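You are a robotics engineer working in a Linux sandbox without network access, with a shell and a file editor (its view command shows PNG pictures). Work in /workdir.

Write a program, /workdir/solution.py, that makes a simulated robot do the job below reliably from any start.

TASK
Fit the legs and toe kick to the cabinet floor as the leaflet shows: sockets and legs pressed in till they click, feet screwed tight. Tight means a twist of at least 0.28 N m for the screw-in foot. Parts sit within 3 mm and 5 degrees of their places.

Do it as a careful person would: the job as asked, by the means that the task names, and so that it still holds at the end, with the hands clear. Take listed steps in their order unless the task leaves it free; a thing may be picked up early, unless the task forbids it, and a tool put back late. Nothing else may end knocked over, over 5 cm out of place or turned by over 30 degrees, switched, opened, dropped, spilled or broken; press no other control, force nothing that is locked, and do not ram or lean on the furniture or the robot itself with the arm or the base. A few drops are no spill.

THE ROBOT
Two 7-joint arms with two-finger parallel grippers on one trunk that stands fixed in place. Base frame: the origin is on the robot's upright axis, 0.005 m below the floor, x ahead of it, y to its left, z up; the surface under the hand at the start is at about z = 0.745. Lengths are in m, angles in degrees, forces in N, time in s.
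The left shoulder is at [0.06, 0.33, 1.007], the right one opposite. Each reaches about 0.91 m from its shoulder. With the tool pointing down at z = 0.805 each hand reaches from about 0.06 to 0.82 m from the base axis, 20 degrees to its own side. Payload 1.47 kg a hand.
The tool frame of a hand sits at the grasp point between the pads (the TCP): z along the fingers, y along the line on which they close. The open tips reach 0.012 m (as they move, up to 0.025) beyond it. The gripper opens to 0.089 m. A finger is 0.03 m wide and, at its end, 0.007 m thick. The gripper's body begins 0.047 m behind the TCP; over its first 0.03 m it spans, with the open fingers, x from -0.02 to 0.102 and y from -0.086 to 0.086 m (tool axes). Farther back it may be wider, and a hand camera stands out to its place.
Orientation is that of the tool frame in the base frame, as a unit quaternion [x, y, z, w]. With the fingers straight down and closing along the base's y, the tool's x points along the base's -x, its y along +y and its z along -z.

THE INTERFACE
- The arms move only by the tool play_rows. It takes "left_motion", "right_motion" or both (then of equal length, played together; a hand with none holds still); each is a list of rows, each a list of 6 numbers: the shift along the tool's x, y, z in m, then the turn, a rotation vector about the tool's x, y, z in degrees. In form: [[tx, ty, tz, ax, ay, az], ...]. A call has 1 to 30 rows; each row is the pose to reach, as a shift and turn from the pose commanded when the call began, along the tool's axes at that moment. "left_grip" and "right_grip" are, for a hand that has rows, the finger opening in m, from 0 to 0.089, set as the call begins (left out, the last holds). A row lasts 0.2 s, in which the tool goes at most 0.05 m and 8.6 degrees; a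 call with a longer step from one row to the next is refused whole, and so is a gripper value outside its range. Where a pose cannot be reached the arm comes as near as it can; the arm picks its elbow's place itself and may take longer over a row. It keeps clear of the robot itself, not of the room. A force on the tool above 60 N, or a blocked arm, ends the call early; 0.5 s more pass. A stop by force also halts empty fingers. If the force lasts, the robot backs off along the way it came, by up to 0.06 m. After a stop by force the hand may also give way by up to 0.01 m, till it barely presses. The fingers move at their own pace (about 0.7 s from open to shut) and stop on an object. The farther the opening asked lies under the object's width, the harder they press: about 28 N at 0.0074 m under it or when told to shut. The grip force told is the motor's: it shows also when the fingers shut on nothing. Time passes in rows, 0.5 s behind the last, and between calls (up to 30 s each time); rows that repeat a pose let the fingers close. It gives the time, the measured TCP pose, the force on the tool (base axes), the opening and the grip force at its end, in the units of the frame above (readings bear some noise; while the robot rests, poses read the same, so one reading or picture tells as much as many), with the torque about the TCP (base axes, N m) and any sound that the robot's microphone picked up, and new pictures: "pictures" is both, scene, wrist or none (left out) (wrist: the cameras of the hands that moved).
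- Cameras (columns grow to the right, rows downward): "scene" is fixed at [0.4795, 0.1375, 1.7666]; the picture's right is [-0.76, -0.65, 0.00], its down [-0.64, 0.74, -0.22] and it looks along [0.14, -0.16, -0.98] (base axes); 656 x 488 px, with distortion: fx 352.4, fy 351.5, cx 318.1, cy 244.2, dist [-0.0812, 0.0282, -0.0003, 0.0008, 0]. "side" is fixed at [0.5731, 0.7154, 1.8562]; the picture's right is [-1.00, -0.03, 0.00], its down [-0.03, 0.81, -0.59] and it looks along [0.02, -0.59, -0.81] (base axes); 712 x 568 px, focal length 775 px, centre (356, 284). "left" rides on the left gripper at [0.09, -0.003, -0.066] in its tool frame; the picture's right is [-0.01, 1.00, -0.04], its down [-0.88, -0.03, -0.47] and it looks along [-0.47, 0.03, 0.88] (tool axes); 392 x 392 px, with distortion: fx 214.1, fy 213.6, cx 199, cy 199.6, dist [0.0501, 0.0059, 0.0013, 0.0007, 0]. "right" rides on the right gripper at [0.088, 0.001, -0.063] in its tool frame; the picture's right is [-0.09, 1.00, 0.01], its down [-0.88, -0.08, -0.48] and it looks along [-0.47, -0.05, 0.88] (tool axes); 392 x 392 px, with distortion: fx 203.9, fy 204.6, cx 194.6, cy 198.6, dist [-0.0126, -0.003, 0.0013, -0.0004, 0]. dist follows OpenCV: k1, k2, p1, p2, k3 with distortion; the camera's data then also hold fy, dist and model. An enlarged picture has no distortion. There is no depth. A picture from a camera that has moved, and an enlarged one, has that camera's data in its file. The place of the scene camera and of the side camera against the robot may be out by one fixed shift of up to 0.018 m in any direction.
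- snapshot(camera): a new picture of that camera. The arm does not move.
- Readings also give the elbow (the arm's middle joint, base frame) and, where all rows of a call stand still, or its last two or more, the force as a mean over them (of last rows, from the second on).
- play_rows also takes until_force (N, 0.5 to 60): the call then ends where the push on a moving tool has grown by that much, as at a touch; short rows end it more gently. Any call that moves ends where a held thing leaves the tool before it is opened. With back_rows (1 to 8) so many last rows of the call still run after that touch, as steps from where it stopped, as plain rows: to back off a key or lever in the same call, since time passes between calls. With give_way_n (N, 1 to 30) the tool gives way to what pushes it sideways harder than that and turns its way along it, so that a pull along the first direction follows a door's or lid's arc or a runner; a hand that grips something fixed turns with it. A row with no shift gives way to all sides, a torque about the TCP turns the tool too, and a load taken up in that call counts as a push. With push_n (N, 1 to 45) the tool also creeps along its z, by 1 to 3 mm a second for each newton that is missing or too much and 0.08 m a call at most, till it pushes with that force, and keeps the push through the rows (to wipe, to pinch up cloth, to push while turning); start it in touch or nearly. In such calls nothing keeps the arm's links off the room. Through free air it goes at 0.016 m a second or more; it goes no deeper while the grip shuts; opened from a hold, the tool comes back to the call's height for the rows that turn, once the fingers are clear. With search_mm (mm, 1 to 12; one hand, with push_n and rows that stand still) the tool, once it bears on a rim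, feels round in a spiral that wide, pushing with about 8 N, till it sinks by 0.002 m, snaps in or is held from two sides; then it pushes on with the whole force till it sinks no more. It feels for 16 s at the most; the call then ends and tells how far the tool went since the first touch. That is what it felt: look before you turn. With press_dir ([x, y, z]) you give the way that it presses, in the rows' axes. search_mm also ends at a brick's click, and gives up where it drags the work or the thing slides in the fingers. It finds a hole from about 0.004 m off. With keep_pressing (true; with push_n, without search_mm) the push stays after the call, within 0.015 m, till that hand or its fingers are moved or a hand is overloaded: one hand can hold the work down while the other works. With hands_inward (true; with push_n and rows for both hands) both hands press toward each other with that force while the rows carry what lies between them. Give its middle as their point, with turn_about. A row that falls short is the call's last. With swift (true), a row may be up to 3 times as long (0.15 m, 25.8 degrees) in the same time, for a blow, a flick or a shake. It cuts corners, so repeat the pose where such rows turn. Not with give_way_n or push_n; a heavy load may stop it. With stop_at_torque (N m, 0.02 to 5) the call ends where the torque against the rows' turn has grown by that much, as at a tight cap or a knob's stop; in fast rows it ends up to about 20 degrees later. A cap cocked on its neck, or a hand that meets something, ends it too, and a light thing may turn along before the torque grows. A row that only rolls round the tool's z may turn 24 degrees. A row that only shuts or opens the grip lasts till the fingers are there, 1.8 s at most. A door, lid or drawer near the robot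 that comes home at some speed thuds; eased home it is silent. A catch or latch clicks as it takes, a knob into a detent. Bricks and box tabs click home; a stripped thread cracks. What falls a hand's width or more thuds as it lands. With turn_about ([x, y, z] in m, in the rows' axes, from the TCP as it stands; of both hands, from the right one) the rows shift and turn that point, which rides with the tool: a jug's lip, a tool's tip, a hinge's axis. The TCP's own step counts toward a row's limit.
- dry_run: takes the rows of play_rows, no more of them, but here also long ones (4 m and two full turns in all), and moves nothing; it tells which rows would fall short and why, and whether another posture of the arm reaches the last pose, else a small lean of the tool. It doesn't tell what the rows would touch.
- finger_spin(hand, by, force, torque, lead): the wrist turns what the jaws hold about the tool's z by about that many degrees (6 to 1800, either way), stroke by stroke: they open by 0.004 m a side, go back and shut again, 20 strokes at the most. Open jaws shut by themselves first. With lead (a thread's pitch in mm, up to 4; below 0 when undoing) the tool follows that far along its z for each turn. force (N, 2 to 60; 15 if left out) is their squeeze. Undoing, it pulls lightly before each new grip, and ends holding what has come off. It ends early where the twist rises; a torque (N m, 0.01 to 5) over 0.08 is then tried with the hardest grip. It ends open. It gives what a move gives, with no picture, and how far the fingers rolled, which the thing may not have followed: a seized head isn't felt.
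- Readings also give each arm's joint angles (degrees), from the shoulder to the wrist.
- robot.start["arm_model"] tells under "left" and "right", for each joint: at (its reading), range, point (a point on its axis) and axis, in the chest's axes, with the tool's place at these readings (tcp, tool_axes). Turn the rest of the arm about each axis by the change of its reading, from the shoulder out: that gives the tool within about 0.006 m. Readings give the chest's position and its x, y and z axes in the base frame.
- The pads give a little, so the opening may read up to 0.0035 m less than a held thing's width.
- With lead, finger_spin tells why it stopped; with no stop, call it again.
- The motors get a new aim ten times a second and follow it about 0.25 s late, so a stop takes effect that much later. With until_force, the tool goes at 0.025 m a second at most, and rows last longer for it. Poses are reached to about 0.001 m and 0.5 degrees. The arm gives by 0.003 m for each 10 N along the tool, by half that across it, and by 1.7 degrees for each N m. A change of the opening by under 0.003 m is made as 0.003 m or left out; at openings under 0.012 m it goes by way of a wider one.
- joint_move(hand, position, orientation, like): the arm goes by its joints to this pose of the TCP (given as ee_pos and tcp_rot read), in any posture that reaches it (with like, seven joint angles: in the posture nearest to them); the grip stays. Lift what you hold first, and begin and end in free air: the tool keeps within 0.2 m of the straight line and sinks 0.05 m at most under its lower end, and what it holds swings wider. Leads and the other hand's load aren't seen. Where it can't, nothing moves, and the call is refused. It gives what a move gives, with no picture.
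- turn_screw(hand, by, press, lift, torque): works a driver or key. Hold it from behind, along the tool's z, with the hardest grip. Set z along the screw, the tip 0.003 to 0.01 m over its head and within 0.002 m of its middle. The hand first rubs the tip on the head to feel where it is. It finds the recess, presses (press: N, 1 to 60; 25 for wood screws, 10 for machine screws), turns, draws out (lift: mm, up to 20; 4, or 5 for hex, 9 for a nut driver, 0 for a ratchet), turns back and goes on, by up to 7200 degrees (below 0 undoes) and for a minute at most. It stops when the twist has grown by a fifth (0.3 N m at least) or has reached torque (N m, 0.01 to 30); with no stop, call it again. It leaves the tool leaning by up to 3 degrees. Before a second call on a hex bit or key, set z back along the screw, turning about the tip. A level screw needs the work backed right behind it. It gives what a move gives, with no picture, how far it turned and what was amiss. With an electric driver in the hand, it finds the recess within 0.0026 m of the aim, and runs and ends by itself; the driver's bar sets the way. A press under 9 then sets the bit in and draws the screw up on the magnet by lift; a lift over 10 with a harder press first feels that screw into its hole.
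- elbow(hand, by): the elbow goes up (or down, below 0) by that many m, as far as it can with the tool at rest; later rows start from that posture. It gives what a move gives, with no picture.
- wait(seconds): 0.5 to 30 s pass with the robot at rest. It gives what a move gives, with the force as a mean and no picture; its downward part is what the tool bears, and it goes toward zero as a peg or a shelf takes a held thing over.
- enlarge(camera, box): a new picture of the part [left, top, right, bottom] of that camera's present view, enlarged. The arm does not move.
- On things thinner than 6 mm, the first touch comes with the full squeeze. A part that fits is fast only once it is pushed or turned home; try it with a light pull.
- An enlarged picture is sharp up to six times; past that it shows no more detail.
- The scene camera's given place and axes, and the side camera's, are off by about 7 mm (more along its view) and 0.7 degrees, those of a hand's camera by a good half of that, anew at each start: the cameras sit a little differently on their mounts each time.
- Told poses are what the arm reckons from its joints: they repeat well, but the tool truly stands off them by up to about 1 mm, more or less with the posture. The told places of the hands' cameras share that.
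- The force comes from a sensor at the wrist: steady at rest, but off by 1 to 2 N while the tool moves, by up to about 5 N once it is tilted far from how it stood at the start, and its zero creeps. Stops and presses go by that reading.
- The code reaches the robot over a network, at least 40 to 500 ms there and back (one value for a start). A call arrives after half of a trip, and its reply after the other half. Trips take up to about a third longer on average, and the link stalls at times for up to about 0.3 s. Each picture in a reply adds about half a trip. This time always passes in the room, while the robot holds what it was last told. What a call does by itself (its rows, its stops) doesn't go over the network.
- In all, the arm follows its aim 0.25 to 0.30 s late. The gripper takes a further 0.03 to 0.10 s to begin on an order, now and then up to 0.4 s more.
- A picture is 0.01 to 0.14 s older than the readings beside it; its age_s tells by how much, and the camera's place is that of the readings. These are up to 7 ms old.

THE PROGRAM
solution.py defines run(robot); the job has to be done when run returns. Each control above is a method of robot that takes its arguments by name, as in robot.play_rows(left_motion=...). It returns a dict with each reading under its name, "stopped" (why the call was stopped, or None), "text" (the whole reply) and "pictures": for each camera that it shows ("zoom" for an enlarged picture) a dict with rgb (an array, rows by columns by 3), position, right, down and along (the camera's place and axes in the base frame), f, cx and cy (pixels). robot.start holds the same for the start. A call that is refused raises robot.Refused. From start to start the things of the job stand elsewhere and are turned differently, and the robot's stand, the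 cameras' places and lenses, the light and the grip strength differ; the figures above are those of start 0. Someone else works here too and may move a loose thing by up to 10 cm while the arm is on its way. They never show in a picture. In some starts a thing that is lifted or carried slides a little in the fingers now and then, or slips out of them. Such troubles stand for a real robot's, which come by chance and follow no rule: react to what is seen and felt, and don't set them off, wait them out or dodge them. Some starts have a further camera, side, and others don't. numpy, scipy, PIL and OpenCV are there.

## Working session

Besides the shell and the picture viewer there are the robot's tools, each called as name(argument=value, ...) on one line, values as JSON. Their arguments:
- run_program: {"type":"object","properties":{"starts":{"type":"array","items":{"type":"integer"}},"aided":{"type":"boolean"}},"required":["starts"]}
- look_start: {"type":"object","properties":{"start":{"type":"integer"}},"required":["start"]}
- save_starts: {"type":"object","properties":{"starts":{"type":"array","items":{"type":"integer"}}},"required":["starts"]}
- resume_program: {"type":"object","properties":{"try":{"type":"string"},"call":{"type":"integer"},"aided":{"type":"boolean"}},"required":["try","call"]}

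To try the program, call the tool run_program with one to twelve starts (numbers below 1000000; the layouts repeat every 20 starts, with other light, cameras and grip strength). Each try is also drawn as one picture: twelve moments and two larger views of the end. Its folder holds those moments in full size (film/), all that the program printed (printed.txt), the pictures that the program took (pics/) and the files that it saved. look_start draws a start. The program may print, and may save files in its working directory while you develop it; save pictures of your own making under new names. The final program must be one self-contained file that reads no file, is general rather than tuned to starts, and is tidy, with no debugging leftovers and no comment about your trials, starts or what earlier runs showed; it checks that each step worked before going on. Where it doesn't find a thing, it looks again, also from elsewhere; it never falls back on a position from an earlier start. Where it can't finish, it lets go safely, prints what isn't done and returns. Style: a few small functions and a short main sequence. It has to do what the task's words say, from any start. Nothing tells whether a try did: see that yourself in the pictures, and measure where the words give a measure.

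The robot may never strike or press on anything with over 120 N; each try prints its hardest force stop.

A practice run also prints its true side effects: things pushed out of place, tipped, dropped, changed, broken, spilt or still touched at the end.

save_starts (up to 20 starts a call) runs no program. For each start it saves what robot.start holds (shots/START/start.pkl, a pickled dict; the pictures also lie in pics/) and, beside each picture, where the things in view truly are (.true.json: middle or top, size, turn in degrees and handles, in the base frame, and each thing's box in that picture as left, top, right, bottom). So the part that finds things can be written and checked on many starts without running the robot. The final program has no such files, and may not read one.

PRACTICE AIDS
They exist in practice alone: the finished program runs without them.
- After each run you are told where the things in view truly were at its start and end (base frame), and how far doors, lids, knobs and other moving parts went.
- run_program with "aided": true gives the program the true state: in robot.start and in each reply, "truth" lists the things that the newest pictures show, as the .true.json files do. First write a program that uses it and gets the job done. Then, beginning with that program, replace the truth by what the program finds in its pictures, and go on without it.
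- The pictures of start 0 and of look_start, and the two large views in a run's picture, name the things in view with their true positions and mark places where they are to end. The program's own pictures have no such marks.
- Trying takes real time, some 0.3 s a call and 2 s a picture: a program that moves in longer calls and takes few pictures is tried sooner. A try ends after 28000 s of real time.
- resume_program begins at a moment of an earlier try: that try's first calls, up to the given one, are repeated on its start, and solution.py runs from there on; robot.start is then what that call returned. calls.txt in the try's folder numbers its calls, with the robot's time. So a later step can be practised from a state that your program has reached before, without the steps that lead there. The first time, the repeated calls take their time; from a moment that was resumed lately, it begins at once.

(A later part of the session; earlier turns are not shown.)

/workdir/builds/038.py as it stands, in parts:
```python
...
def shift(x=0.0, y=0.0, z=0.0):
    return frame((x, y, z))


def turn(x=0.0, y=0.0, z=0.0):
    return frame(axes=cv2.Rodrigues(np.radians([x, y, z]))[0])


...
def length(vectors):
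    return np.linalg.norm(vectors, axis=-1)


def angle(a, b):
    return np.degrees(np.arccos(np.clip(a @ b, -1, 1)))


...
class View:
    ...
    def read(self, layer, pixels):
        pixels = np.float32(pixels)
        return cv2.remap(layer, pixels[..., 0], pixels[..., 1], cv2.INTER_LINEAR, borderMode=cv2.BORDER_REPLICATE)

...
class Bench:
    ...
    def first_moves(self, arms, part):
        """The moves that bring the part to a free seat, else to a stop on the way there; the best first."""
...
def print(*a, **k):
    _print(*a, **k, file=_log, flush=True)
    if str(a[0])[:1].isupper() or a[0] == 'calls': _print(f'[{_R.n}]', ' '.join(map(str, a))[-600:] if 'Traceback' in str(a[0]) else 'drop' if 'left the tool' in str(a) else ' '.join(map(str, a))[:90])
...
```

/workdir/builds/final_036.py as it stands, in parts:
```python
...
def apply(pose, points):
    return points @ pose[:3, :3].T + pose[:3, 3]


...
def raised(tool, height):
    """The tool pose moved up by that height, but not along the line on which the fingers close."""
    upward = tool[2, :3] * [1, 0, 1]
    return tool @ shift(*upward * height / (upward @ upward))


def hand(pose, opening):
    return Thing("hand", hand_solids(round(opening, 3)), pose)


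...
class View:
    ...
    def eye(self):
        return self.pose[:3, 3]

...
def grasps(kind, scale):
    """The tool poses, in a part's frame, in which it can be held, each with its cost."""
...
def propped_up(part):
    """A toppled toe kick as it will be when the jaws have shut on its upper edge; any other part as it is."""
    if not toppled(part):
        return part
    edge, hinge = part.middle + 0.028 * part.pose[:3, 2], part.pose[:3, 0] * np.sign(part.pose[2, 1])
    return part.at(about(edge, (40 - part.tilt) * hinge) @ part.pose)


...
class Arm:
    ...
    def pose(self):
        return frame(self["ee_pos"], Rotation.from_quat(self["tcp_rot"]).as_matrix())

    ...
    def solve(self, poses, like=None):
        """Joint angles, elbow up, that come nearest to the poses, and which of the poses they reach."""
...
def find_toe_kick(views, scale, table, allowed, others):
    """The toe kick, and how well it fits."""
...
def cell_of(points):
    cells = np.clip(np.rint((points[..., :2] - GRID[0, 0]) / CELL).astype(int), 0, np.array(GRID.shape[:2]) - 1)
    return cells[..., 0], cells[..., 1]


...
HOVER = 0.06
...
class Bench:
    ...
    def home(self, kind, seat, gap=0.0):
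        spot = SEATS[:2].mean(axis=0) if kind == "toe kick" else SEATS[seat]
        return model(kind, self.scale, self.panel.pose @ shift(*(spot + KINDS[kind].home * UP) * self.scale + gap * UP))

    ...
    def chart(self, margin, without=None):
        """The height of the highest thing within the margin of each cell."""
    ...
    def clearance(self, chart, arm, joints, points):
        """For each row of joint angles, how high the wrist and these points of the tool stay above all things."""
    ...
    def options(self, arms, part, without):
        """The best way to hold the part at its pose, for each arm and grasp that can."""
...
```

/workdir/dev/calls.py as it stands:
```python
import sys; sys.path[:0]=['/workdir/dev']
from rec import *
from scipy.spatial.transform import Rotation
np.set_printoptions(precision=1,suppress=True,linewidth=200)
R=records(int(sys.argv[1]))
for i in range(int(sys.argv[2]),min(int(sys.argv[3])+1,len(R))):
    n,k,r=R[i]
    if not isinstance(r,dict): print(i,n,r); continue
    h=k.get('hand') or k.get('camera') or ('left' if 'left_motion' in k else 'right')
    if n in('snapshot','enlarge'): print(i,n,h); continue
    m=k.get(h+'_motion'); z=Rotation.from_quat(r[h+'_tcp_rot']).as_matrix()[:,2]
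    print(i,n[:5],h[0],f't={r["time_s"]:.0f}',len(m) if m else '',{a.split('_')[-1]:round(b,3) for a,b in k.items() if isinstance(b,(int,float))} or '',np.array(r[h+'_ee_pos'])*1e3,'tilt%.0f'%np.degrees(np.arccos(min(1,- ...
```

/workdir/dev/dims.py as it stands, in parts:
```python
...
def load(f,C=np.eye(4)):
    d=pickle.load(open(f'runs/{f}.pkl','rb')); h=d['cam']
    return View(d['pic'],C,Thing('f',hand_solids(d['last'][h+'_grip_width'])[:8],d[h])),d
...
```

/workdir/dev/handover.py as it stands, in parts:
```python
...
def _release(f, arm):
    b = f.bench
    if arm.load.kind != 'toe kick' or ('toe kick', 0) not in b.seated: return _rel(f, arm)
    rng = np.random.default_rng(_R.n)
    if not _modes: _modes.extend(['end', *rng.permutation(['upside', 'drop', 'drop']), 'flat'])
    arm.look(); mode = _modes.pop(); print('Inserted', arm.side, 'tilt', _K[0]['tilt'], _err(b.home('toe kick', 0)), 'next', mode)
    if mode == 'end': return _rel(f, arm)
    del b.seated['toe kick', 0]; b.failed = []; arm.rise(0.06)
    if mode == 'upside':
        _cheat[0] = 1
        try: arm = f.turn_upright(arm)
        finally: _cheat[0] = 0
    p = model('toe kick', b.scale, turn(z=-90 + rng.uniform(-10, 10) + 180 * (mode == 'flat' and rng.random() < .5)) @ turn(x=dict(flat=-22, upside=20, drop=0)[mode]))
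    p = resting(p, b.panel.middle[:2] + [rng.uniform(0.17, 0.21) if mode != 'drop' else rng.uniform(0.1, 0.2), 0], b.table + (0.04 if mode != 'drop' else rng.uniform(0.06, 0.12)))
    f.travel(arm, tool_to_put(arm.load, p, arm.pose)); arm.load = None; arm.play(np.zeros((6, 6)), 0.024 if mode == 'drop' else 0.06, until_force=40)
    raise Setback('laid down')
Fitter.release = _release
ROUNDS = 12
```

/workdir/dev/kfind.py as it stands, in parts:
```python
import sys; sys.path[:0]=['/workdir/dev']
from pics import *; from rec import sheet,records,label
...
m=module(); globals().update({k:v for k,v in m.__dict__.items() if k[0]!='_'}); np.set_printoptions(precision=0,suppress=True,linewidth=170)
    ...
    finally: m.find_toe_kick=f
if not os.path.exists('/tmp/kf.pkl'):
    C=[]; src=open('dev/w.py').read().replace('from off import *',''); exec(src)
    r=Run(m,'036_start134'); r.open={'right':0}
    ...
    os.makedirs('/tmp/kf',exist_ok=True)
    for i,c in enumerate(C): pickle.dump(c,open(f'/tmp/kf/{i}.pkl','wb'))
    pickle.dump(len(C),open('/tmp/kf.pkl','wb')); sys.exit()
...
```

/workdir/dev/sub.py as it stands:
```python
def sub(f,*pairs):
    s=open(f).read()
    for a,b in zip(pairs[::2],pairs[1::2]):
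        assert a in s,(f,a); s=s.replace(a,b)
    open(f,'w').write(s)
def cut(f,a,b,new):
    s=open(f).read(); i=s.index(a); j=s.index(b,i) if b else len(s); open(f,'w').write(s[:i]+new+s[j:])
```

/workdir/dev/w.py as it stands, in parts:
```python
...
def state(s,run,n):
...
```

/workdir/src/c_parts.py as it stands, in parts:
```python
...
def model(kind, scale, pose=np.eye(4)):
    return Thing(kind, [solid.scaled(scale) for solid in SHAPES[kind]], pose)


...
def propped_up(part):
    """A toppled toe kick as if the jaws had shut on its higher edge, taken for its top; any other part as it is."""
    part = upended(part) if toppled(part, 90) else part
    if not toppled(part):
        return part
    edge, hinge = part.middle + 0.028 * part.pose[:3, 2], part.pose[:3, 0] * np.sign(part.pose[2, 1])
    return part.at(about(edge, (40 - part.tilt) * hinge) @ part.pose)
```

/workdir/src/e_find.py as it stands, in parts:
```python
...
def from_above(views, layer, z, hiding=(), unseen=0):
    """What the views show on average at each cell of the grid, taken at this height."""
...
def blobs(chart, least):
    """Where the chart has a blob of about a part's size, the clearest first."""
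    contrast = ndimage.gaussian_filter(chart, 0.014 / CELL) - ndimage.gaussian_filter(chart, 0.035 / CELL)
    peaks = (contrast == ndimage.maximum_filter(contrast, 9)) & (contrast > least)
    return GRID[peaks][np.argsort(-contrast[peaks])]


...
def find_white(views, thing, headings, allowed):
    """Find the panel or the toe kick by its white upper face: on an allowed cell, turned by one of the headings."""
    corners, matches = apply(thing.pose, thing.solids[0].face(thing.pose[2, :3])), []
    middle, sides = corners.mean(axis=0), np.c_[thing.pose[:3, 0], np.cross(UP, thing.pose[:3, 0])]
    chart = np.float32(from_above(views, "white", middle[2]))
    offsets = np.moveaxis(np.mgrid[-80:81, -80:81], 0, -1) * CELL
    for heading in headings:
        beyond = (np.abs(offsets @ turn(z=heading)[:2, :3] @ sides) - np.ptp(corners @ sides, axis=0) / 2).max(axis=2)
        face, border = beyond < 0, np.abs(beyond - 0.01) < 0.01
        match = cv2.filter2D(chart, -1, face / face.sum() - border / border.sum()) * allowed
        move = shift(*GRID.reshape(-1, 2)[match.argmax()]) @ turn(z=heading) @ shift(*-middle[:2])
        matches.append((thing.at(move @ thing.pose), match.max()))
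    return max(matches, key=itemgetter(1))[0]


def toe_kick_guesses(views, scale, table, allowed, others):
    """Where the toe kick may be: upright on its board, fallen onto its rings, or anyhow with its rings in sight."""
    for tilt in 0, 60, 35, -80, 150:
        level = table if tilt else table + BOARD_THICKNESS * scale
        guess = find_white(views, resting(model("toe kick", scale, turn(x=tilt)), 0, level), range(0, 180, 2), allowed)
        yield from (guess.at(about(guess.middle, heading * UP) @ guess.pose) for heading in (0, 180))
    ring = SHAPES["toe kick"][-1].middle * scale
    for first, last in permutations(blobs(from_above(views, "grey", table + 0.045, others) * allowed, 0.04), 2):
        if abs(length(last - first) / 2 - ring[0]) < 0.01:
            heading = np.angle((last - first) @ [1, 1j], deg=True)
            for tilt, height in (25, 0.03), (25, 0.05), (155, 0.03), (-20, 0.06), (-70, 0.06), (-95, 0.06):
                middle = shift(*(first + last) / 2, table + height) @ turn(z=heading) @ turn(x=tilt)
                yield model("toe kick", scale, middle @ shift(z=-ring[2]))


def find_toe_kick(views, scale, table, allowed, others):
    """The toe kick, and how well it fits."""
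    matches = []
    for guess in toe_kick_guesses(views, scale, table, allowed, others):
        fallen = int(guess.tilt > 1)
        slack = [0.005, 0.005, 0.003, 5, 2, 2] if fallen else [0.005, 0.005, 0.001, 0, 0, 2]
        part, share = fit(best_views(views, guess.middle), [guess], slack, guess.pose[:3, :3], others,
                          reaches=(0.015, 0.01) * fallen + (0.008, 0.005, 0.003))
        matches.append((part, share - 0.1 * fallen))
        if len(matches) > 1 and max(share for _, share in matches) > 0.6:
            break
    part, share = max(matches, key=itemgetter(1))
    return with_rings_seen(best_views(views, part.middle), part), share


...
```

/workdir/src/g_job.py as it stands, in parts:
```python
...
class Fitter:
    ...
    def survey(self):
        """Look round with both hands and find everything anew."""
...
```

View /tmp/a.png

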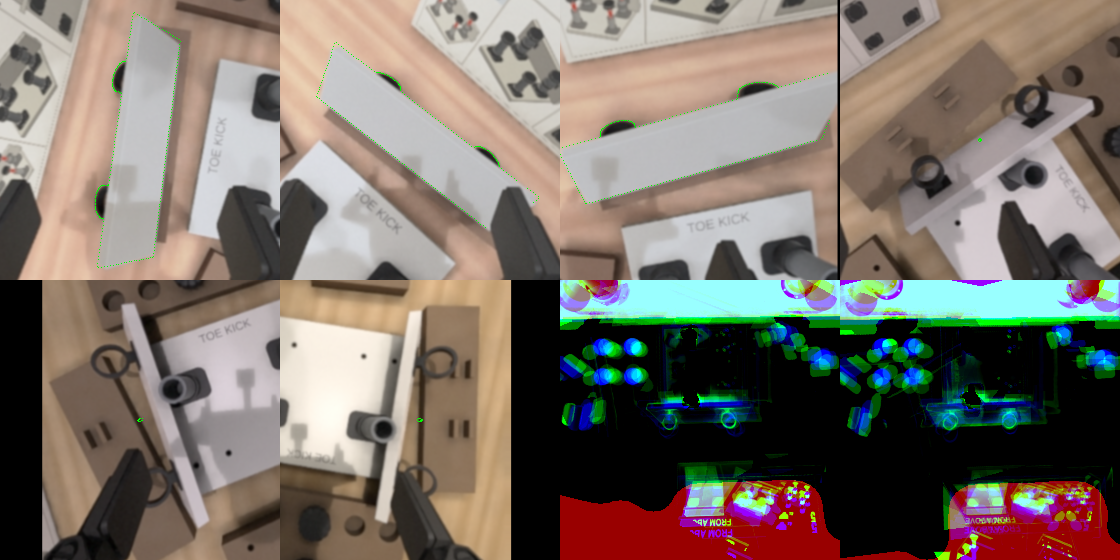

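```bash
cd /workdir && python - <<'E'
import sys; sys.path[:0]=['/workdir/dev']
from sub import *
cut('src/e_find.py','    for first, last in permutations(blobs(','\n\ndef find_toe_kick','''    for height, tilts in (0.04, (25, 155)), (0.065, (-20, -70, -95)):
        spots = blobs(from_above(views, "grey", table + height, others) * allowed, 0.04)
        for (first, last), tilt in product(permutations(spots, 2), tilts):
            if abs(length(last - first) / 2 - ring[0]) < 0.01:
                heading = np.angle((last - first) @ [1, 1j], deg=True)
                middle = shift(*(first + last) / 2, table + height) @ turn(z=heading) @ turn(x=tilt)
                yield model("toe kick", scale, middle @ shift(z=-ring[2]))
''')
sub('src/c_parts.py','(40 - part.tilt) * hinge','min(40 - part.tilt, -30) * hinge')
E
cat > /tmp/k.py <<'E'
exec(open('/workdir/dev/kfind.py').read().split("if not os.path")[0]); exec(open('dev/w.py').read().replace('from off import *',''))
B,A,V,_=state(8,'038',245); B.survey(V); K=[p for p in B.loose if p.kind=='toe kick'][0]; print([round(x.cost) for x in B.first_moves(A,K)][:6])
E
python /tmp/k.py; dev/two.sh dev/kfind.py "[0,2,4,7,9,11,13,15,17,19,21,23,25,30,32]" "[1,3,8,10,12,14,16,18,20,22,24,26,31,33,34]"
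```

```text
[]
1 134/711 BAD 0.46 t63/None e0 33s; 0 134/492 BAD 0.38 t62/None e0 33s; 2 134/102 ok 0.52 t24/24 e1 22s; 3 134/178 ok 0.44 t156/156 e1 23s; 8 120/225 ok 0.55 t156/156 e1 16s; 4 134/208 ok 0.34 t156/156 e1 19s; 10 120/102 ok 0.63 t24/24 e1 3s; 12 42/324 ok 0.52 t24/24 e1 17s; 7 49/115 ok 0.41 t39/39 e1 19s; 9 120/256 ok 0.60 t156/156 e2 8s; 14 45/344 ok 0.55 t24/24 e1 22s; 11 41/424 ok 0.52 t68/68 e2 19s; 16 49/414 ok 0.51 t71/71 e1 23s; 18 024:2 ok 0.64 t70/70 e2 2s; 13 43/370 ok 0.56 t93/93 e1 20s; 15 47/489 ok 0.67 t70/70 e1 3s; 20 024:4 ok 0.60 t76/76 e1 10s; 17 024:1 ok 0.57 t69/68 e1 22s; 19 024:3 ok 0.78 t0/0 e1 1s; 22 024:6 ok 0.50 t69/68 e1 19s; 21 024:5 BAD 0.46 t64/57 e40 19s; 24 024:8 ok 0.35 t156/156 e1 17s; 26 134/418 ok 0.60 t87/87 e1 5s; 31 1/251 ok 0.61 t74/74 e1 2s; 23 024:7 ok 0.36 t62/57 e2 20s; 25 134/375 ok 0.68 t88/87 e1 2s; 30 8/245 ok 0.65 t53/45 e2 2s; 33 1/368 BAD 0.23 t0/27 e251 21s; 32 1/327 BAD 0.32 t0/27 e267 18s; 34 49/538 ok 0.41 t105/105 e2 20s; 
```

```bash
cd /workdir; cat > /tmp/k.py <<'E'
exec(open('/workdir/dev/kfind.py').read().split("if not os.path")[0]); exec(open('dev/w.py').read().replace('from off import *',''))
tag,a,T=pickle.load(open('/tmp/kf/21.pkl','rb'))
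old=types.ModuleType('old'); sys.modules['old']=old; exec(open('builds/final_036.py').read(),old.__dict__)
def err(p,a,T): return round(length(np.array(T['centre'])-apply(p.pose,np.array([0,.01325,.042])*a[1]))*1e3)
p,sh=old.find_toe_kick(*a); print('old 21',round(sh,2),round(p.tilt),err(p,a,T))
f=m.fit
def g(v,t,*x,**k):
    r=f(v,t,*x,**k)
    if err(r[0],a,T)<60: print('  guess t%.0f e%d -> t%.0f e%d %.2f'%(t[0].tilt,err(t[0],a,T),r[0].tilt,err(r[0],a,T),r[1]))
    return r
m.fit=g; m.find_toe_kick(*a)
for i in 32,33:
    tag,a,T=pickle.load(open(f'/tmp/kf/{i}.pkl','rb')); views,scale,table,allowed,others=a; print(i,T['centre'],round(table,3))
    for h in .065,.08:
        s=blobs(from_above(views,'grey',table+h,others)*allowed,0.02); print(h,(s[length(s-T['centre'][:2])<.13]*1e3).tolist())
    m.find_toe_kick(*a)
m.fit=f
B,A,V,_=state(8,'038',245); B.survey(V); K=[p for p in B.loose if p.kind=='toe kick'][0]
print('picks',len(B.options(A,K,K)),'places',len(B.options(A,B.home('toe kick',0),K)),'leaflet at kick',B.leaflet[cell_of(K.points)].max(),round(propped_up(K).tilt))
tools=np.array([propped_up(K).pose@g for g,_ in grasps('toe kick',B.scale)])
for arm in A:
    j,ok=arm.solve(tools); print(ok*1,arm.solve([raised(t,HOVER) for t in tools],j)[1]*1,B.clearance(B.chart(.003,K),arm,j,hand(np.eye(4),.044).points)*1e3)
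E
python /tmp/k.py 2>&1 | cut -c1-330
```

```text
old 21 0.46 64 40
  guess t0 e42 -> t0 e41 0.14
  guess t60 e33 -> t64 e40 0.56
  guess t60 e5 -> t63 e3 0.55
  guess t80 e28 -> t85 e34 0.36
  guess t80 e20 -> t92 e31 0.32
32 [0.519, -0.003, 0.801] 0.746
0.065 [[462.99999999999994, -80.99999999999996], [459.99999999999994, 24.00000000000002], [502.0, 86.99999999999997], [505.0, -92.99999999999997]]
0.08 [[456.99999999999994, -80.99999999999996], [453.99999999999994, 18.000000000000014], [499.0, 81.00000000000007], [505.0, -89.99999999999997]]
  guess t35 e53 -> t35 e57 0.27
  guess t150 e51 -> t142 e48 0.39
  guess t150 e21 -> t147 e16 0.23
  guess t25 e48 -> t28 e49 0.15
  guess t155 e20 -> t141 e8 0.18
  guess t25 e22 -> t41 e8 0.16
  guess t155 e36 -> t155 e36 0.16
  guess t20 e46 -> t19 e46 0.15
  guess t70 e33 -> t68 e33 0.15
  guess t95 e26 -> t104 e26 0.19
  guess t20 e28 -> t31 e31 0.15
  guess t70 e42 -> t74 e44 0.17
  guess t95 e48 -> t84 e51 0.15
  guess t20 e7 -> t12 e13 0.17
  guess t70 e21 -> t73 e25 0.18
  guess t95 e27 -> t91 e24 0.18
  guess t20 e25 -> t44 e14 0.12
  guess t70 e12 -> t61 e10 0.18
  guess t95 e5 -> t116 e11 0.27
33 [0.519, -0.003, 0.801] 0.746
0.065 [[505.0, 86.99999999999997], [508.0, -95.99999999999997], [453.99999999999994, 15.000000000000014], [465.99999999999994, -77.99999999999996], [462.99999999999994, 83.99999999999996], [526.0, -9.000000000000007]]
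0.08 [[448.00000000000006, 12.00000000000001], [511.0, 83.99999999999996], [508.0, -92.99999999999997], [453.99999999999994, -77.99999999999996], [453.99999999999994, 92.99999999999997], [529.0, -12.00000000000001]]
  guess t35 e53 -> t33 e56 0.22
  guess t150 e48 -> t148 e52 0.25
  guess t150 e21 -> t140 e26 0.25
  guess t25 e20 -> t24 e12 0.25
  guess t155 e18 -> t155 e22 0.21
  guess t25 e32 -> t26 e29 0.21
  guess t155 e3 -> t164 e2 0.23
  guess t20 e5 -> t22 e9 0.20
  guess t70 e19 -> t55 e23 0.26
  guess t95 e24 -> t96 e25 0.24
  guess t20 e25 -> t6 e23 0.15
  guess t70 e40 -> t79 e41 0.18
  guess t95 e46 -> t97 e50 0.16
  guess t20 e22 -> t62 e11 0.25
  guess t70 e10 -> t63 e12 0.26
  guess t95 e3 -> t100 e11 0.26
  guess t20 e43 -> t20 e34 0.15
  guess t70 e29 -> t61 e24 0.17
  guess t95 e23 -> t97 e27 0.17
  guess t20 e44 -> t10 e52 0.17
  guess t70 e30 -> t69 e26 0.17
  guess t95 e23 -> t96 e23 0.18
  guess t20 e64 -> t26 e48 0.15
  guess t70 e50 -> t76 e40 0.18
  guess t95 e44 -> t102 e45 0.24
  guess t20 e25 -> t7 e23 0.11
  guess t70 e39 -> t69 e38 0.19
  guess t95 e45 -> t98 e43 0.17
  guess t20 e46 -> t18 e47 0.16
  guess t70 e60 -> t75 e59 0.16
picks 0 places 44 leaflet at kick 0.0 23
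[0 0 0 1 0 0 0 0 0 0 0 1 0 0 0 0 0 0 0 0 0 0 0 0] [0 0 0 0 0 0 0 0 0 0 0 0 0 0 0 0 0 0 0 0 0 0 0 0] [  57.   60. -103.   60.   57.   57.   56.   57.   58.   60.  -48.   60.   58.   58.   56.   58.   57.   60. -103.   60.   57.   57.   55.   56.]
[0 0 0 0 0 0 0 0 0 0 0 0 0 0 0 0 0 0 0 0 0 0 0 1] [0 0 0 0 0 0 0 0 0 0 0 0 0 0 0 0 0 0 0 0 0 0 0 0] [  58.   58.   58.   59.   58.   60. -101.   60.   58.   58.   57.   59.   58.   60.   62.   61.   59.   58.   58.   59.   59.   60.  -78.   60.]
```

```bash
cd /workdir && python - <<'E'
import sys; sys.path[:0]=['/workdir/dev']
from sub import *
sub('src/c_parts.py','min(40 - part.tilt, -30) * hinge','(40 - part.tilt) * hinge')
sub('dev/handover.py',"['end', *rng.permutation(['upside', 'drop', 'drop']), 'flat']","['end', 'drop', 'upside', 'flat']","ROUNDS = 12","ROUNDS = 6",
"180 * (mode == 'flat' and rng.random() < .5)","180 * (mode == 'flat')","flat=-22","flat=-45","rng.uniform(0.17, 0.21)","rng.uniform(0.17, 0.19)")
E
./build.sh && cat dev/handover.py >> solution.py
```

```text
(no output)
```

run_program(starts=[134,43,49,1], aided=true)

```text
start 134: the program ran to its end; ended at 1346 s after 571 calls; force stops 0; side effects: legs kick was dropped, not set down; picture: runs/039_start134/film.png
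truly, at the start (base frame, m): cabinet floor panel middle [0.469, 0.07, 0.758], turned -87.0 degrees; toe kick middle [0.664, 0.075, 0.814], turned -90.0 degrees; leg socket middle [0.553, 0.405, 0.779], turned 79.0 degrees; leg socket middle [0.531, 0.3, 0.779], turned 79.0 degrees; leg socket middle [0.355, 0.429, 0.767], turned -133.0 degrees; leg socket middle [0.368, 0.33, 0.767], turned -113.0 degrees; cabinet leg middle [0.582, -0.163, 0.793], turned 160.0 degrees; cabinet leg middle [0.49, -0.345, 0.766], turned 88.0 degrees; cabinet leg middle [0.732, -0.153, 0.766], turned -82.0 degrees; cabinet leg middle [0.747, -0.255, 0.766], turned 165.0 degrees; screw-in foot middle [0.419, -0.151, 0.774], turned 6.0 degrees; screw-in foot middle [0.413, -0.244, 0.774], turned -16.0 degrees; screw-in foot middle [0.51, -0.157, 0.774], turned -45.0 degrees; screw-in foot middle [0.608, -0.362, 0.768], turned 73.0 degrees; leg parts board middle [0.517, -0.204, 0.76], turned -94.0 degrees; leg socket parts board middle [0.496, 0.362, 0.76], turned -101.0 degrees
truly, at the end (base frame, m): cabinet floor panel middle [0.466, 0.072, 0.758], turned -87.0 degrees; toe kick middle [0.587, 0.052, 0.79], turned -74.0 degrees; leg socket middle [0.512, -0.017, 0.775], turned -87.0 degrees; leg socket middle [0.503, 0.164, 0.775], turned -87.0 degrees; leg socket middle [0.355, 0.429, 0.767], turned -133.0 degrees; leg socket middle [0.368, 0.33, 0.767], turned -113.0 degrees; cabinet leg middle [0.512, -0.017, 0.812], turned 175.0 degrees; cabinet leg middle [0.503, 0.164, 0.812], turned -43.0 degrees; cabinet leg middle [0.732, -0.153, 0.766], turned -82.0 degrees; cabinet leg middle [0.747, -0.255, 0.766], turned 165.0 degrees; screw-in foot middle [0.419, -0.151, 0.774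], turned 6.0 degrees; screw-in foot middle [0.413, -0.244, 0.774], turned -16.0 degrees; screw-in foot middle [0.51, -0.157, 0.774], turned -45.0 degrees; screw-in foot middle [0.608, -0.362, 0.768], turned 73.0 degrees; leg socket parts board middle [0.496, 0.362, 0.76], turned -102.0 degrees
[70] Found 0 [-1.  0. -0.] true 0
[155] drop
[194] Found 0 [-0.  0. -0.] true 0
[234] drop
[236] OUT OF REACH 236
[274] Found 0 [-0. -0. -0.] true 0
[298] Inserted left tilt 0 [ 0. -1. -1.] next flat
[304] Setback: laid down
[351] Found 92 [-1. -0. -0.] true 93
[392] Inserted right tilt 0 [-1. -1. -1.] next upside
[417] Setback: laid down
[464] Found 37 [-0.  1. 16.] true 152
[470] Setback: the toe kick is not where it was
[517] Found 152 [-0. -0.  1.] true 152
[560] Inserted right tilt 0 [-0. -1. -0.] next drop
[565] Setback: laid down
[567] OUT OF REACH 567
[571] Not done: toe kick 1
[571] calls 571 sim 1345.3 real 1880 cpu 659

start 43: the program ran to its end; ended at 1226 s after 575 calls; force stops 0; side effects: none; picture: runs/039_start43/film.png
truly, at the start (base frame, m): cabinet floor panel middle [0.441, 0.01, 0.739], turned -92.0 degrees; toe kick middle [0.653, -0.017, 0.795], turned 81.0 degrees; leg socket middle [0.508, 0.345, 0.76], turned 104.0 degrees; leg socket middle [0.534, 0.244, 0.76], turned 104.0 degrees; leg socket middle [0.421, 0.323, 0.76], turned 104.0 degrees; leg socket middle [0.371, 0.212, 0.748], turned 90.0 degrees; cabinet leg middle [0.535, -0.252, 0.773], turned 130.0 degrees; cabinet leg middle [0.46, -0.445, 0.747], turned 168.0 degrees; cabinet leg middle [0.691, -0.394, 0.747], turned 84.0 degrees; cabinet leg middle [0.599, -0.34, 0.773], turned 164.0 degrees; screw-in foot middle [0.376, -0.258, 0.755], turned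 -47.0 degrees; screw-in foot middle [0.38, -0.349, 0.755], turned -61.0 degrees; screw-in foot middle [0.464, -0.255, 0.755], turned -61.0 degrees; screw-in foot middle [0.532, -0.413, 0.749], turned -11.0 degrees; leg parts board middle [0.476, -0.299, 0.741], turned -88.0 degrees; toe kick parts board middle [0.658, -0.011, 0.748], turned -99.0 degrees
truly, at the end (base frame, m): cabinet floor panel middle [0.439, 0.01, 0.739], turned -92.0 degrees; toe kick middle [0.517, -0.004, 0.793], turned 138.0 degrees; leg socket middle [0.505, 0.344, 0.76], turned 103.0 degrees; leg socket middle [0.476, -0.08, 0.757], turned 87.0 degrees; leg socket middle [0.417, 0.324, 0.76], turned 103.0 degrees; leg socket middle [0.483, 0.096, 0.757], turned 88.0 degrees; cabinet leg middle [0.476, -0.08, 0.792], turned 147.0 degrees; cabinet leg middle [0.46, -0.445, 0.747], turned 168.0 degrees; cabinet leg middle [0.691, -0.394, 0.747], turned 84.0 degrees; cabinet leg middle [0.483, 0.096, 0.792], turned -153.0 degrees; screw-in foot middle [0.376, -0.258, 0.755], turned -47.0 degrees; screw-in foot middle [0.38, -0.349, 0.755], turned -61.0 degrees; screw-in foot middle [0.464, -0.255, 0.755], turned -61.0 degrees; screw-in foot middle [0.532, -0.413, 0.749], turned -11.0 degrees; leg parts board middle [0.476, -0.3, 0.741], turned -88.0 degrees
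[70] Found 0 [ 1.  0. -0.] true 0
[216] Inserted right tilt 0 [-1. -0.  0.] next flat
[222] Setback: laid down
[267] Found 90 [ 1. -1. -1.] true 90
[306] Inserted right tilt 0 [-1. -0.  0.] next upside
[332] Setback: laid down
[372] Found true 152
[372] Setback: no move toe kick
[408] Found true 152
[408] Setback: no move toe kick
[450] Found 152 [ 0. -0. -0.] true 152
[491] Inserted left tilt 1 [-0. -1.  0.] next drop
[496] Setback: laid down
[541] Found 69 [ 1. -0. -0.] true 69
[560] OUT OF REACH 560
[561] OUT OF REACH 561
[561] Setback: a pose is out of reach
[567] OUT OF REACH 567
[575] Not done: toe kick 1
[575] calls 575 sim 1226.2 real 1753 cpu 562

start 49: the program ran to its end; ended at 1280 s after 583 calls; force stops 0; side effects: none; picture: runs/039_start49/film.png
truly, at the start (base frame, m): cabinet floor panel middle [0.491, -0.044, 0.743], turned -103.0 degrees; toe kick middle [0.685, -0.109, 0.797], turned -96.0 degrees; leg socket middle [0.6, 0.257, 0.764], turned 71.0 degrees; leg socket middle [0.568, 0.16, 0.764], turned 71.0 degrees; leg socket middle [0.516, 0.285, 0.764], turned 71.0 degrees; leg socket middle [0.406, 0.178, 0.752], turned 70.0 degrees; cabinet leg middle [0.551, -0.318, 0.777], turned 90.0 degrees; cabinet leg middle [0.541, -0.407, 0.777], turned -58.0 degrees; cabinet leg middle [0.606, -0.525, 0.751], turned -68.0 degrees; cabinet leg middle [0.707, -0.362, 0.751], turned -38.0 degrees; screw-in foot middle [0.396, -0.3, 0.759], turned 65.0 degrees; screw-in foot middle [0.386, -0.389, 0.759], turned 150.0 degrees; screw-in foot middle [0.471, -0.24, 0.753], turned 4.0 degrees; screw-in foot middle [0.454, -0.487, 0.753], turned 133.0 degrees; leg parts board middle [0.487, -0.356, 0.745], turned -97.0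 degrees; toe kick parts board middle [0.7, -0.11, 0.752], turned -96.0 degrees
truly, at the end (base frame, m): cabinet floor panel middle [0.486, -0.042, 0.743], turned -103.0 degrees; toe kick middle [0.537, -0.054, 0.793], turned -103.0 degrees; leg socket middle [0.505, -0.136, 0.76], turned -103.0 degrees; leg socket middle [0.544, 0.033, 0.76], turned -103.0 degrees; leg socket middle [0.516, 0.288, 0.764], turned 71.0 degrees; leg socket middle [0.406, 0.178, 0.752], turned 70.0 degrees; cabinet leg middle [0.505, -0.136, 0.795], turned 117.0 degrees; cabinet leg middle [0.544, 0.033, 0.795], turned -18.0 degrees; cabinet leg middle [0.606, -0.525, 0.751], turned -68.0 degrees; cabinet leg middle [0.707, -0.362, 0.751], turned -38.0 degrees; screw-in foot middle [0.396, -0.3, 0.759], turned 65.0 degrees; screw-in foot middle [0.386, -0.389, 0.759], turned 150.0 degrees; screw-in foot middle [0.471, -0.24, 0.753], turned 4.0 degrees; screw-in foot middle [0.454, -0.487, 0.753], turned 133.0 degrees; leg parts board middle [0.487, -0.356, 0.745], turned -97.0 degrees
[73] Found 0 [ 0.  0. -0.] true 0
[193] Inserted right tilt 0 [-0. -0.  1.] next flat
[198] Setback: laid down
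[245] Found 93 [-0. -1. -0.] true 93
[284] Inserted right tilt 1 [-1. -0.  1.] next upside
[309] Setback: laid down
[365] Found 152 [ 0. -1. -0.] true 152
[407] Inserted left tilt 0 [-1. -1.  1.] next drop
[411] Setback: laid down
[461] Found 87 [-0. -1. -0.] true 87
[479] OUT OF REACH 479
[480] OUT OF REACH 480
[480] Setback: a pose is out of reach
[486] OUT OF REACH 486
[535] Found 90 [-0. -1.  1.] true 90
[551] OUT OF REACH 551
[577] Inserted left tilt 0 [ 0. -1. -0.] next end
[583] All parts are fitted.
[583] calls 583 sim 1279.8 real 1949 cpu 729

start 1: the program ran to its end; ended at 1126 s after 527 calls; force stops 0; side effects: legs kick was dropped, not set down; picture: runs/039_start1/film.png
truly, at the start (base frame, m): cabinet floor panel middle [0.361, 0.011, 0.755], turned -178.0 degrees; toe kick middle [0.563, 0.045, 0.812], turned -82.0 degrees; leg socket middle [0.422, 0.376, 0.777], turned 94.0 degrees; leg socket middle [0.461, 0.224, 0.777], turned -131.0 degrees; leg socket middle [0.33, 0.369, 0.777], turned 94.0 degrees; leg socket middle [0.25, 0.257, 0.764], turned 21.0 degrees; cabinet leg middle [0.46, -0.203, 0.79], turned -62.0 degrees; cabinet leg middle [0.366, -0.419, 0.764], turned 51.0 degrees; cabinet leg middle [0.519, -0.362, 0.764], turned -12.0 degrees; cabinet leg middle [0.583, -0.184, 0.764], turned 76.0 degrees; screw-in foot middle [0.298, -0.205, 0.772], turned -82.0 degrees; screw-in foot middle [0.299, -0.297, 0.772], turned 118.0 degrees; screw-in foot middle [0.388, -0.204, 0.772], turned -45.0 degrees; screw-in foot middle [0.39, -0.296, 0.772], turned 93.0 degrees; leg parts board middle [0.399, -0.25, 0.757], turned -89.0 degrees; toe kick parts board middle [0.578, 0.047, 0.765], turned -82.0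 degrees
truly, at the end (base frame, m): cabinet floor panel middle [0.359, 0.012, 0.755], turned -179.0 degrees; toe kick middle [0.485, -0.004, 0.787], turned -56.0 degrees; leg socket middle [0.27, -0.031, 0.773], turned 1.0 degrees; leg socket middle [0.45, -0.028, 0.773], turned -179.0 degrees; leg socket middle [0.33, 0.369, 0.777], turned 94.0 degrees; leg socket middle [0.25, 0.257, 0.764], turned 21.0 degrees; cabinet leg middle [0.45, -0.028, 0.809], turned -59.0 degrees; cabinet leg middle [0.366, -0.419, 0.764], turned 51.0 degrees; cabinet leg middle [0.519, -0.362, 0.764], turned -12.0 degrees; cabinet leg middle [0.27, -0.031, 0.809], turned 4.0 degrees; screw-in foot middle [0.298, -0.205, 0.772], turned -82.0 degrees; screw-in foot middle [0.299, -0.297, 0.772], turned 118.0 degrees; screw-in foot middle [0.388, -0.204, 0.772], turned -45.0 degrees; screw-in foot middle [0.39, -0.296, 0.772], turned 93.0 degrees; leg socket parts board middle [0.381, 0.319, 0.757], turned -86.0 degrees; yellow cloth middle [0.568, 0.613, 0.769], its own corners [[0.468, 0.554, 0.747], [0.567, 0.588, 0.747], [0.691, 0.699, 0.747], [0.552, 0.552, 0.747]], 25% lying open
[70] Found 0 [-0.  0.  1.] true 0
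[215] Inserted right tilt 0 [ 0. -0.  0.] next flat
[221] Setback: laid down
[262] Found 92 [ 0. -0.  0.] true 93
[301] Inserted right tilt 0 [0. 0. 0.] next upside
[326] Setback: laid down
[368] Found 152 [ 0.  0. -2.] true 152
[409] Inserted left tilt 0 [ 1. -1.  0.] next drop
[414] Setback: laid down
[456] Found 81 [-0. -1. -0.] true 80
[470] OUT OF REACH 470
[471] OUT OF REACH 471
[471] Setback: a pose is out of reach
[473] OUT OF REACH 473
[475] OUT OF REACH 475
[476] OUT OF REACH 476
[476] Setback: a pose is out of reach
[478] OUT OF REACH 478
[523] Found 52 [-1.  4.  0.] true 42
[523] Setback: no move toe kick
[527] Not done: toe kick 1
[527] calls 527 sim 1125.9 real 1622 cpu 487
```

```bash
cd /workdir && wc -l src/*.py && python dev/calls.py 43 548 570 j | cut -c1-260; grep -n "def hand_over" -A60 src/*.py | cut -d- -f3- | head -120
```

```text
  199 src/a_geometry.py
  135 src/b_vision.py
   96 src/c_parts.py
  197 src/d_arm.py
  209 src/e_find.py
  223 src/f_bench.py
  442 src/g_job.py
 1501 total
548 play_ l t=1177 1 {'grip': 0.0} [608.8  98.3 806.6] tilt21 F [ 0.2 -0.2 -0.4] w44.8   [ 24  26  -2 118 -14  16  32]
549 play_ l t=1179 4  [607.8  98.1 866.1] tilt21 F [-0.9  0.  -4.3] w44.8   [ 23  19   0 117 -12  24  29]
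550 play_ l t=1181 4  [608.4  98.6 931.4] tilt21 F [-0.9 -0.3 -3.8] w44.8   [ 22  13   2 114 -10  33  27]
551 joint l t=1183   [607.   -2.  961.6] tilt11 F [-0.9  0.1 -3.7] w44.8   [ 31  25   2  87  -6  57 -32]
552 joint l t=1186   [545.8 -99.8 993.7] tilt0 F [-0.8 -0.2 -4.2] w44.8   [ 40  39   3  58  -2  83 -93]
553 play_ r t=1187 1 {'grip': 0.044} [ 300.2 -559.6 1057. ] tilt0 F [ 0.   0.1 -0.4] w44.5   [-42 -29  -1 129   0  80   2]
554 joint r t=1188   [ 411.7 -340.5  988.2] tilt44 F [0.4 0.3 1.5] w44.5   [-26 -17  -2 138  42  79 -24]
555 joint r t=1190   [ 461.5 -182.6  979. ] tilt78 F [0.2 0.1 2.1] w44.5   [-14  -5   2 146  85  79 -50]
556 joint r t=1192   [ 485.2 -120.2  921. ] tilt90 F [-0.1 -0.2  1.7] w44.5   [  3   6   1 155 127  78 -75]
557 play_ r t=1196 18 {'force': 8} [458.8 -60.4 940.2] tilt90 F [ 0.  -0.1  1.5] w44.5   [ 13  -3  12 161 159  70 -82]
558 play_ r t=1198 1 {'grip': 0.0} [459.1 -61.2 940.2] tilt90 F [-0.7 -0.8  1.8] w16.0   [ 13  -3  12 161 159  70 -82]
559 play_ l t=1199 1 {'grip': 0.07} [546.4 -99.4 992.8] tilt0 F [-0.4 -0.2 -0.6] w69.4   [ 40  38   3  58  -2  83 -93]
560 play_ l t=1200 5  [ 544.7  -98.3 1070.2] tilt0 F [-0.5  0.  -0.2] w69.4   [ 41  51   3  23  -3 106 -93]
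561 play_ l t=1202 2  [ 544.3  -97.9 1070.3] tilt0 F [-0.2  0.  -1.1] w69.4   [ 41  50   3  24  -3 105 -93]
562 play_ r t=1207 30 {'force': 4} [458.8 -60.8 845.9] tilt90 F [-1.1 -0.1  1.7] w16.0  hand): the force on the tool changed by as mu [ 12  21  10 157 156  86 -92]
563 play_ r t=1208 1 {'grip': 0.029} [459.  -60.7 851.5] tilt90 F [-5.3 -2.7 13.9] w26.2   [ 12  20  10 157 156  86 -92]
564 play_ r t=1209 4  [458.9 -61.6 905.9] tilt90 F [-0.1 -0.3  1.5] w28.8   [ 12   6  12 160 158  76 -86]
565 play_ r t=1211 1 {'grip': 0.089} [459.1 -61.9 905.7] tilt90 F [-0.1 -0.5  1.4] w89.0   [ 12   6  12 160 158  76 -86]
566 play_ l t=1212 1 {'grip': 0.082} [ 544.   -98.  1071.4] tilt0 F [-0.3  0.1 -0.9] w82.6   [ 41  50   3  25  -3 105 -93]
567 play_ l t=1213 4  [ 542.4  -96.6 1077.5] tilt1 F [-0.5  0.  -0.9] w82.6   [ 41  53   3  19  -2 108 -93]
568 play_ l t=1214 1 {'grip': 0.089} [ 542.5  -96.5 1077.7] tilt1 F [-0.4  0.1 -0.7] w88.3   [ 41  53   3  19  -2 108 -93]
569 play_ r t=1215 3  [482. -49. 952.] tilt89 F [ 0.  -0.4  1.4] w89.0   [ 13  -2  12 155 157  64 -79]
570 joint r t=1217   [ 492.6 -116.  1032. ] tilt83 F [0.  0.1 2. ] w89.0   [ -5 -11   7 146 104  69 -52]
src/g_job.py:186:    def hand_over(self, arm):
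        """Pass the toe kick to the other hand. Returns that arm."""
        other, tool = self.other(arm), self.hold_flat(arm)
        other.grip(self.bench.opening("toe kick"))
        self.move_over(other, tool @ shift(z=-0.1))
        other.glide(tool, 0.004, until_force=8)
        other.grip(0)
        other.held, arm.load = arm.held, None
        arm.grip(arm.opening + 0.025)
        arm.glide(arm.pose @ shift(z=-0.1))
        self.check_grip(other)
        return other

    def turn_upright(self, arm):
        """Show the toe kick to the other hand, which takes it if it is upside down. Returns the arm that has it."""
        other = self.other(arm)
        arm.load = upended(arm.load)
        self.hold_flat(arm)
        self.move_over(other, other.aim(arm.held.middle, 0.27))
        arm.held = refit_toe_kick(other.look(), arm.held, hand(arm.pose, arm.opening))
        return arm if arm.load.pose[2, 2] < 0 else self.hand_over(arm)

    def check_grip(self, arm, kind=None):
        kind = kind or arm.load.kind
        if abs(arm.opening - KINDS[kind].width * self.bench.scale) > 0.006:
            raise Setback(f"the {kind} is not properly in the hand")

    def track_load(self, arm, view):
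        across = arm.pose[:3, 1]
        held, share = fit([view], [arm.held], [0.002, 0.001, 0, 0.1, 0.2, 5], np.c_[np.cross(across, UP), across, UP],
                          reaches=(0.005, 0.004, 0.003, 0.002, 0.002, 0.001), either=True)
        if share < 0.22:
            raise Setback(f"the {held.kind} has twisted in the hand")
        arm.held = held

    def gauge(self, arm, tool, seat):
        """Touch the load down beside its seat, to feel how far it has slid in the fingers."""
        bench, kind = self.bench, arm.load.kind

        def over_rim(height):
            hovering = bench.home(kind, seat, KINDS[kind].entry * bench.scale + height)
            return tool_to_put(arm.load, hovering, tool) @ shift(y=0.008)

        self.travel(arm, over_rim(0.04))
        bench.track_panel([arm.look()], [arm.held])
        arm.glide(over_rim(0.035))
        slid = arm.lower(over_rim(-0.012), 4) - 0.012
        self.check_grip(arm)
        if slid < -0.011:
            raise Setback("the seat is not where it was")
        if slid > 0.0015 and kind == "foot":
            raise Setback("the foot has slid in the fingers and may be askew")
        arm.held = arm.held.at(shift(z=-slid) @ arm.held.pose)

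    def insert(self, arm, tool, seat):
        """Line the held part up by eye and lower it into its seat; if it lands on the rim, try beside."""
        bench, kind = self.bench, arm.load.kind
        entry = KINDS[kind].entry * bench.scale
        for x, y in (0, 0), (1, 0), (-1, 0), (0, 0), (0, 1), (0, -1), (2, 0), (-2, 0):
            if x == y == 0:
                self.gauge(arm, tool, seat)
```

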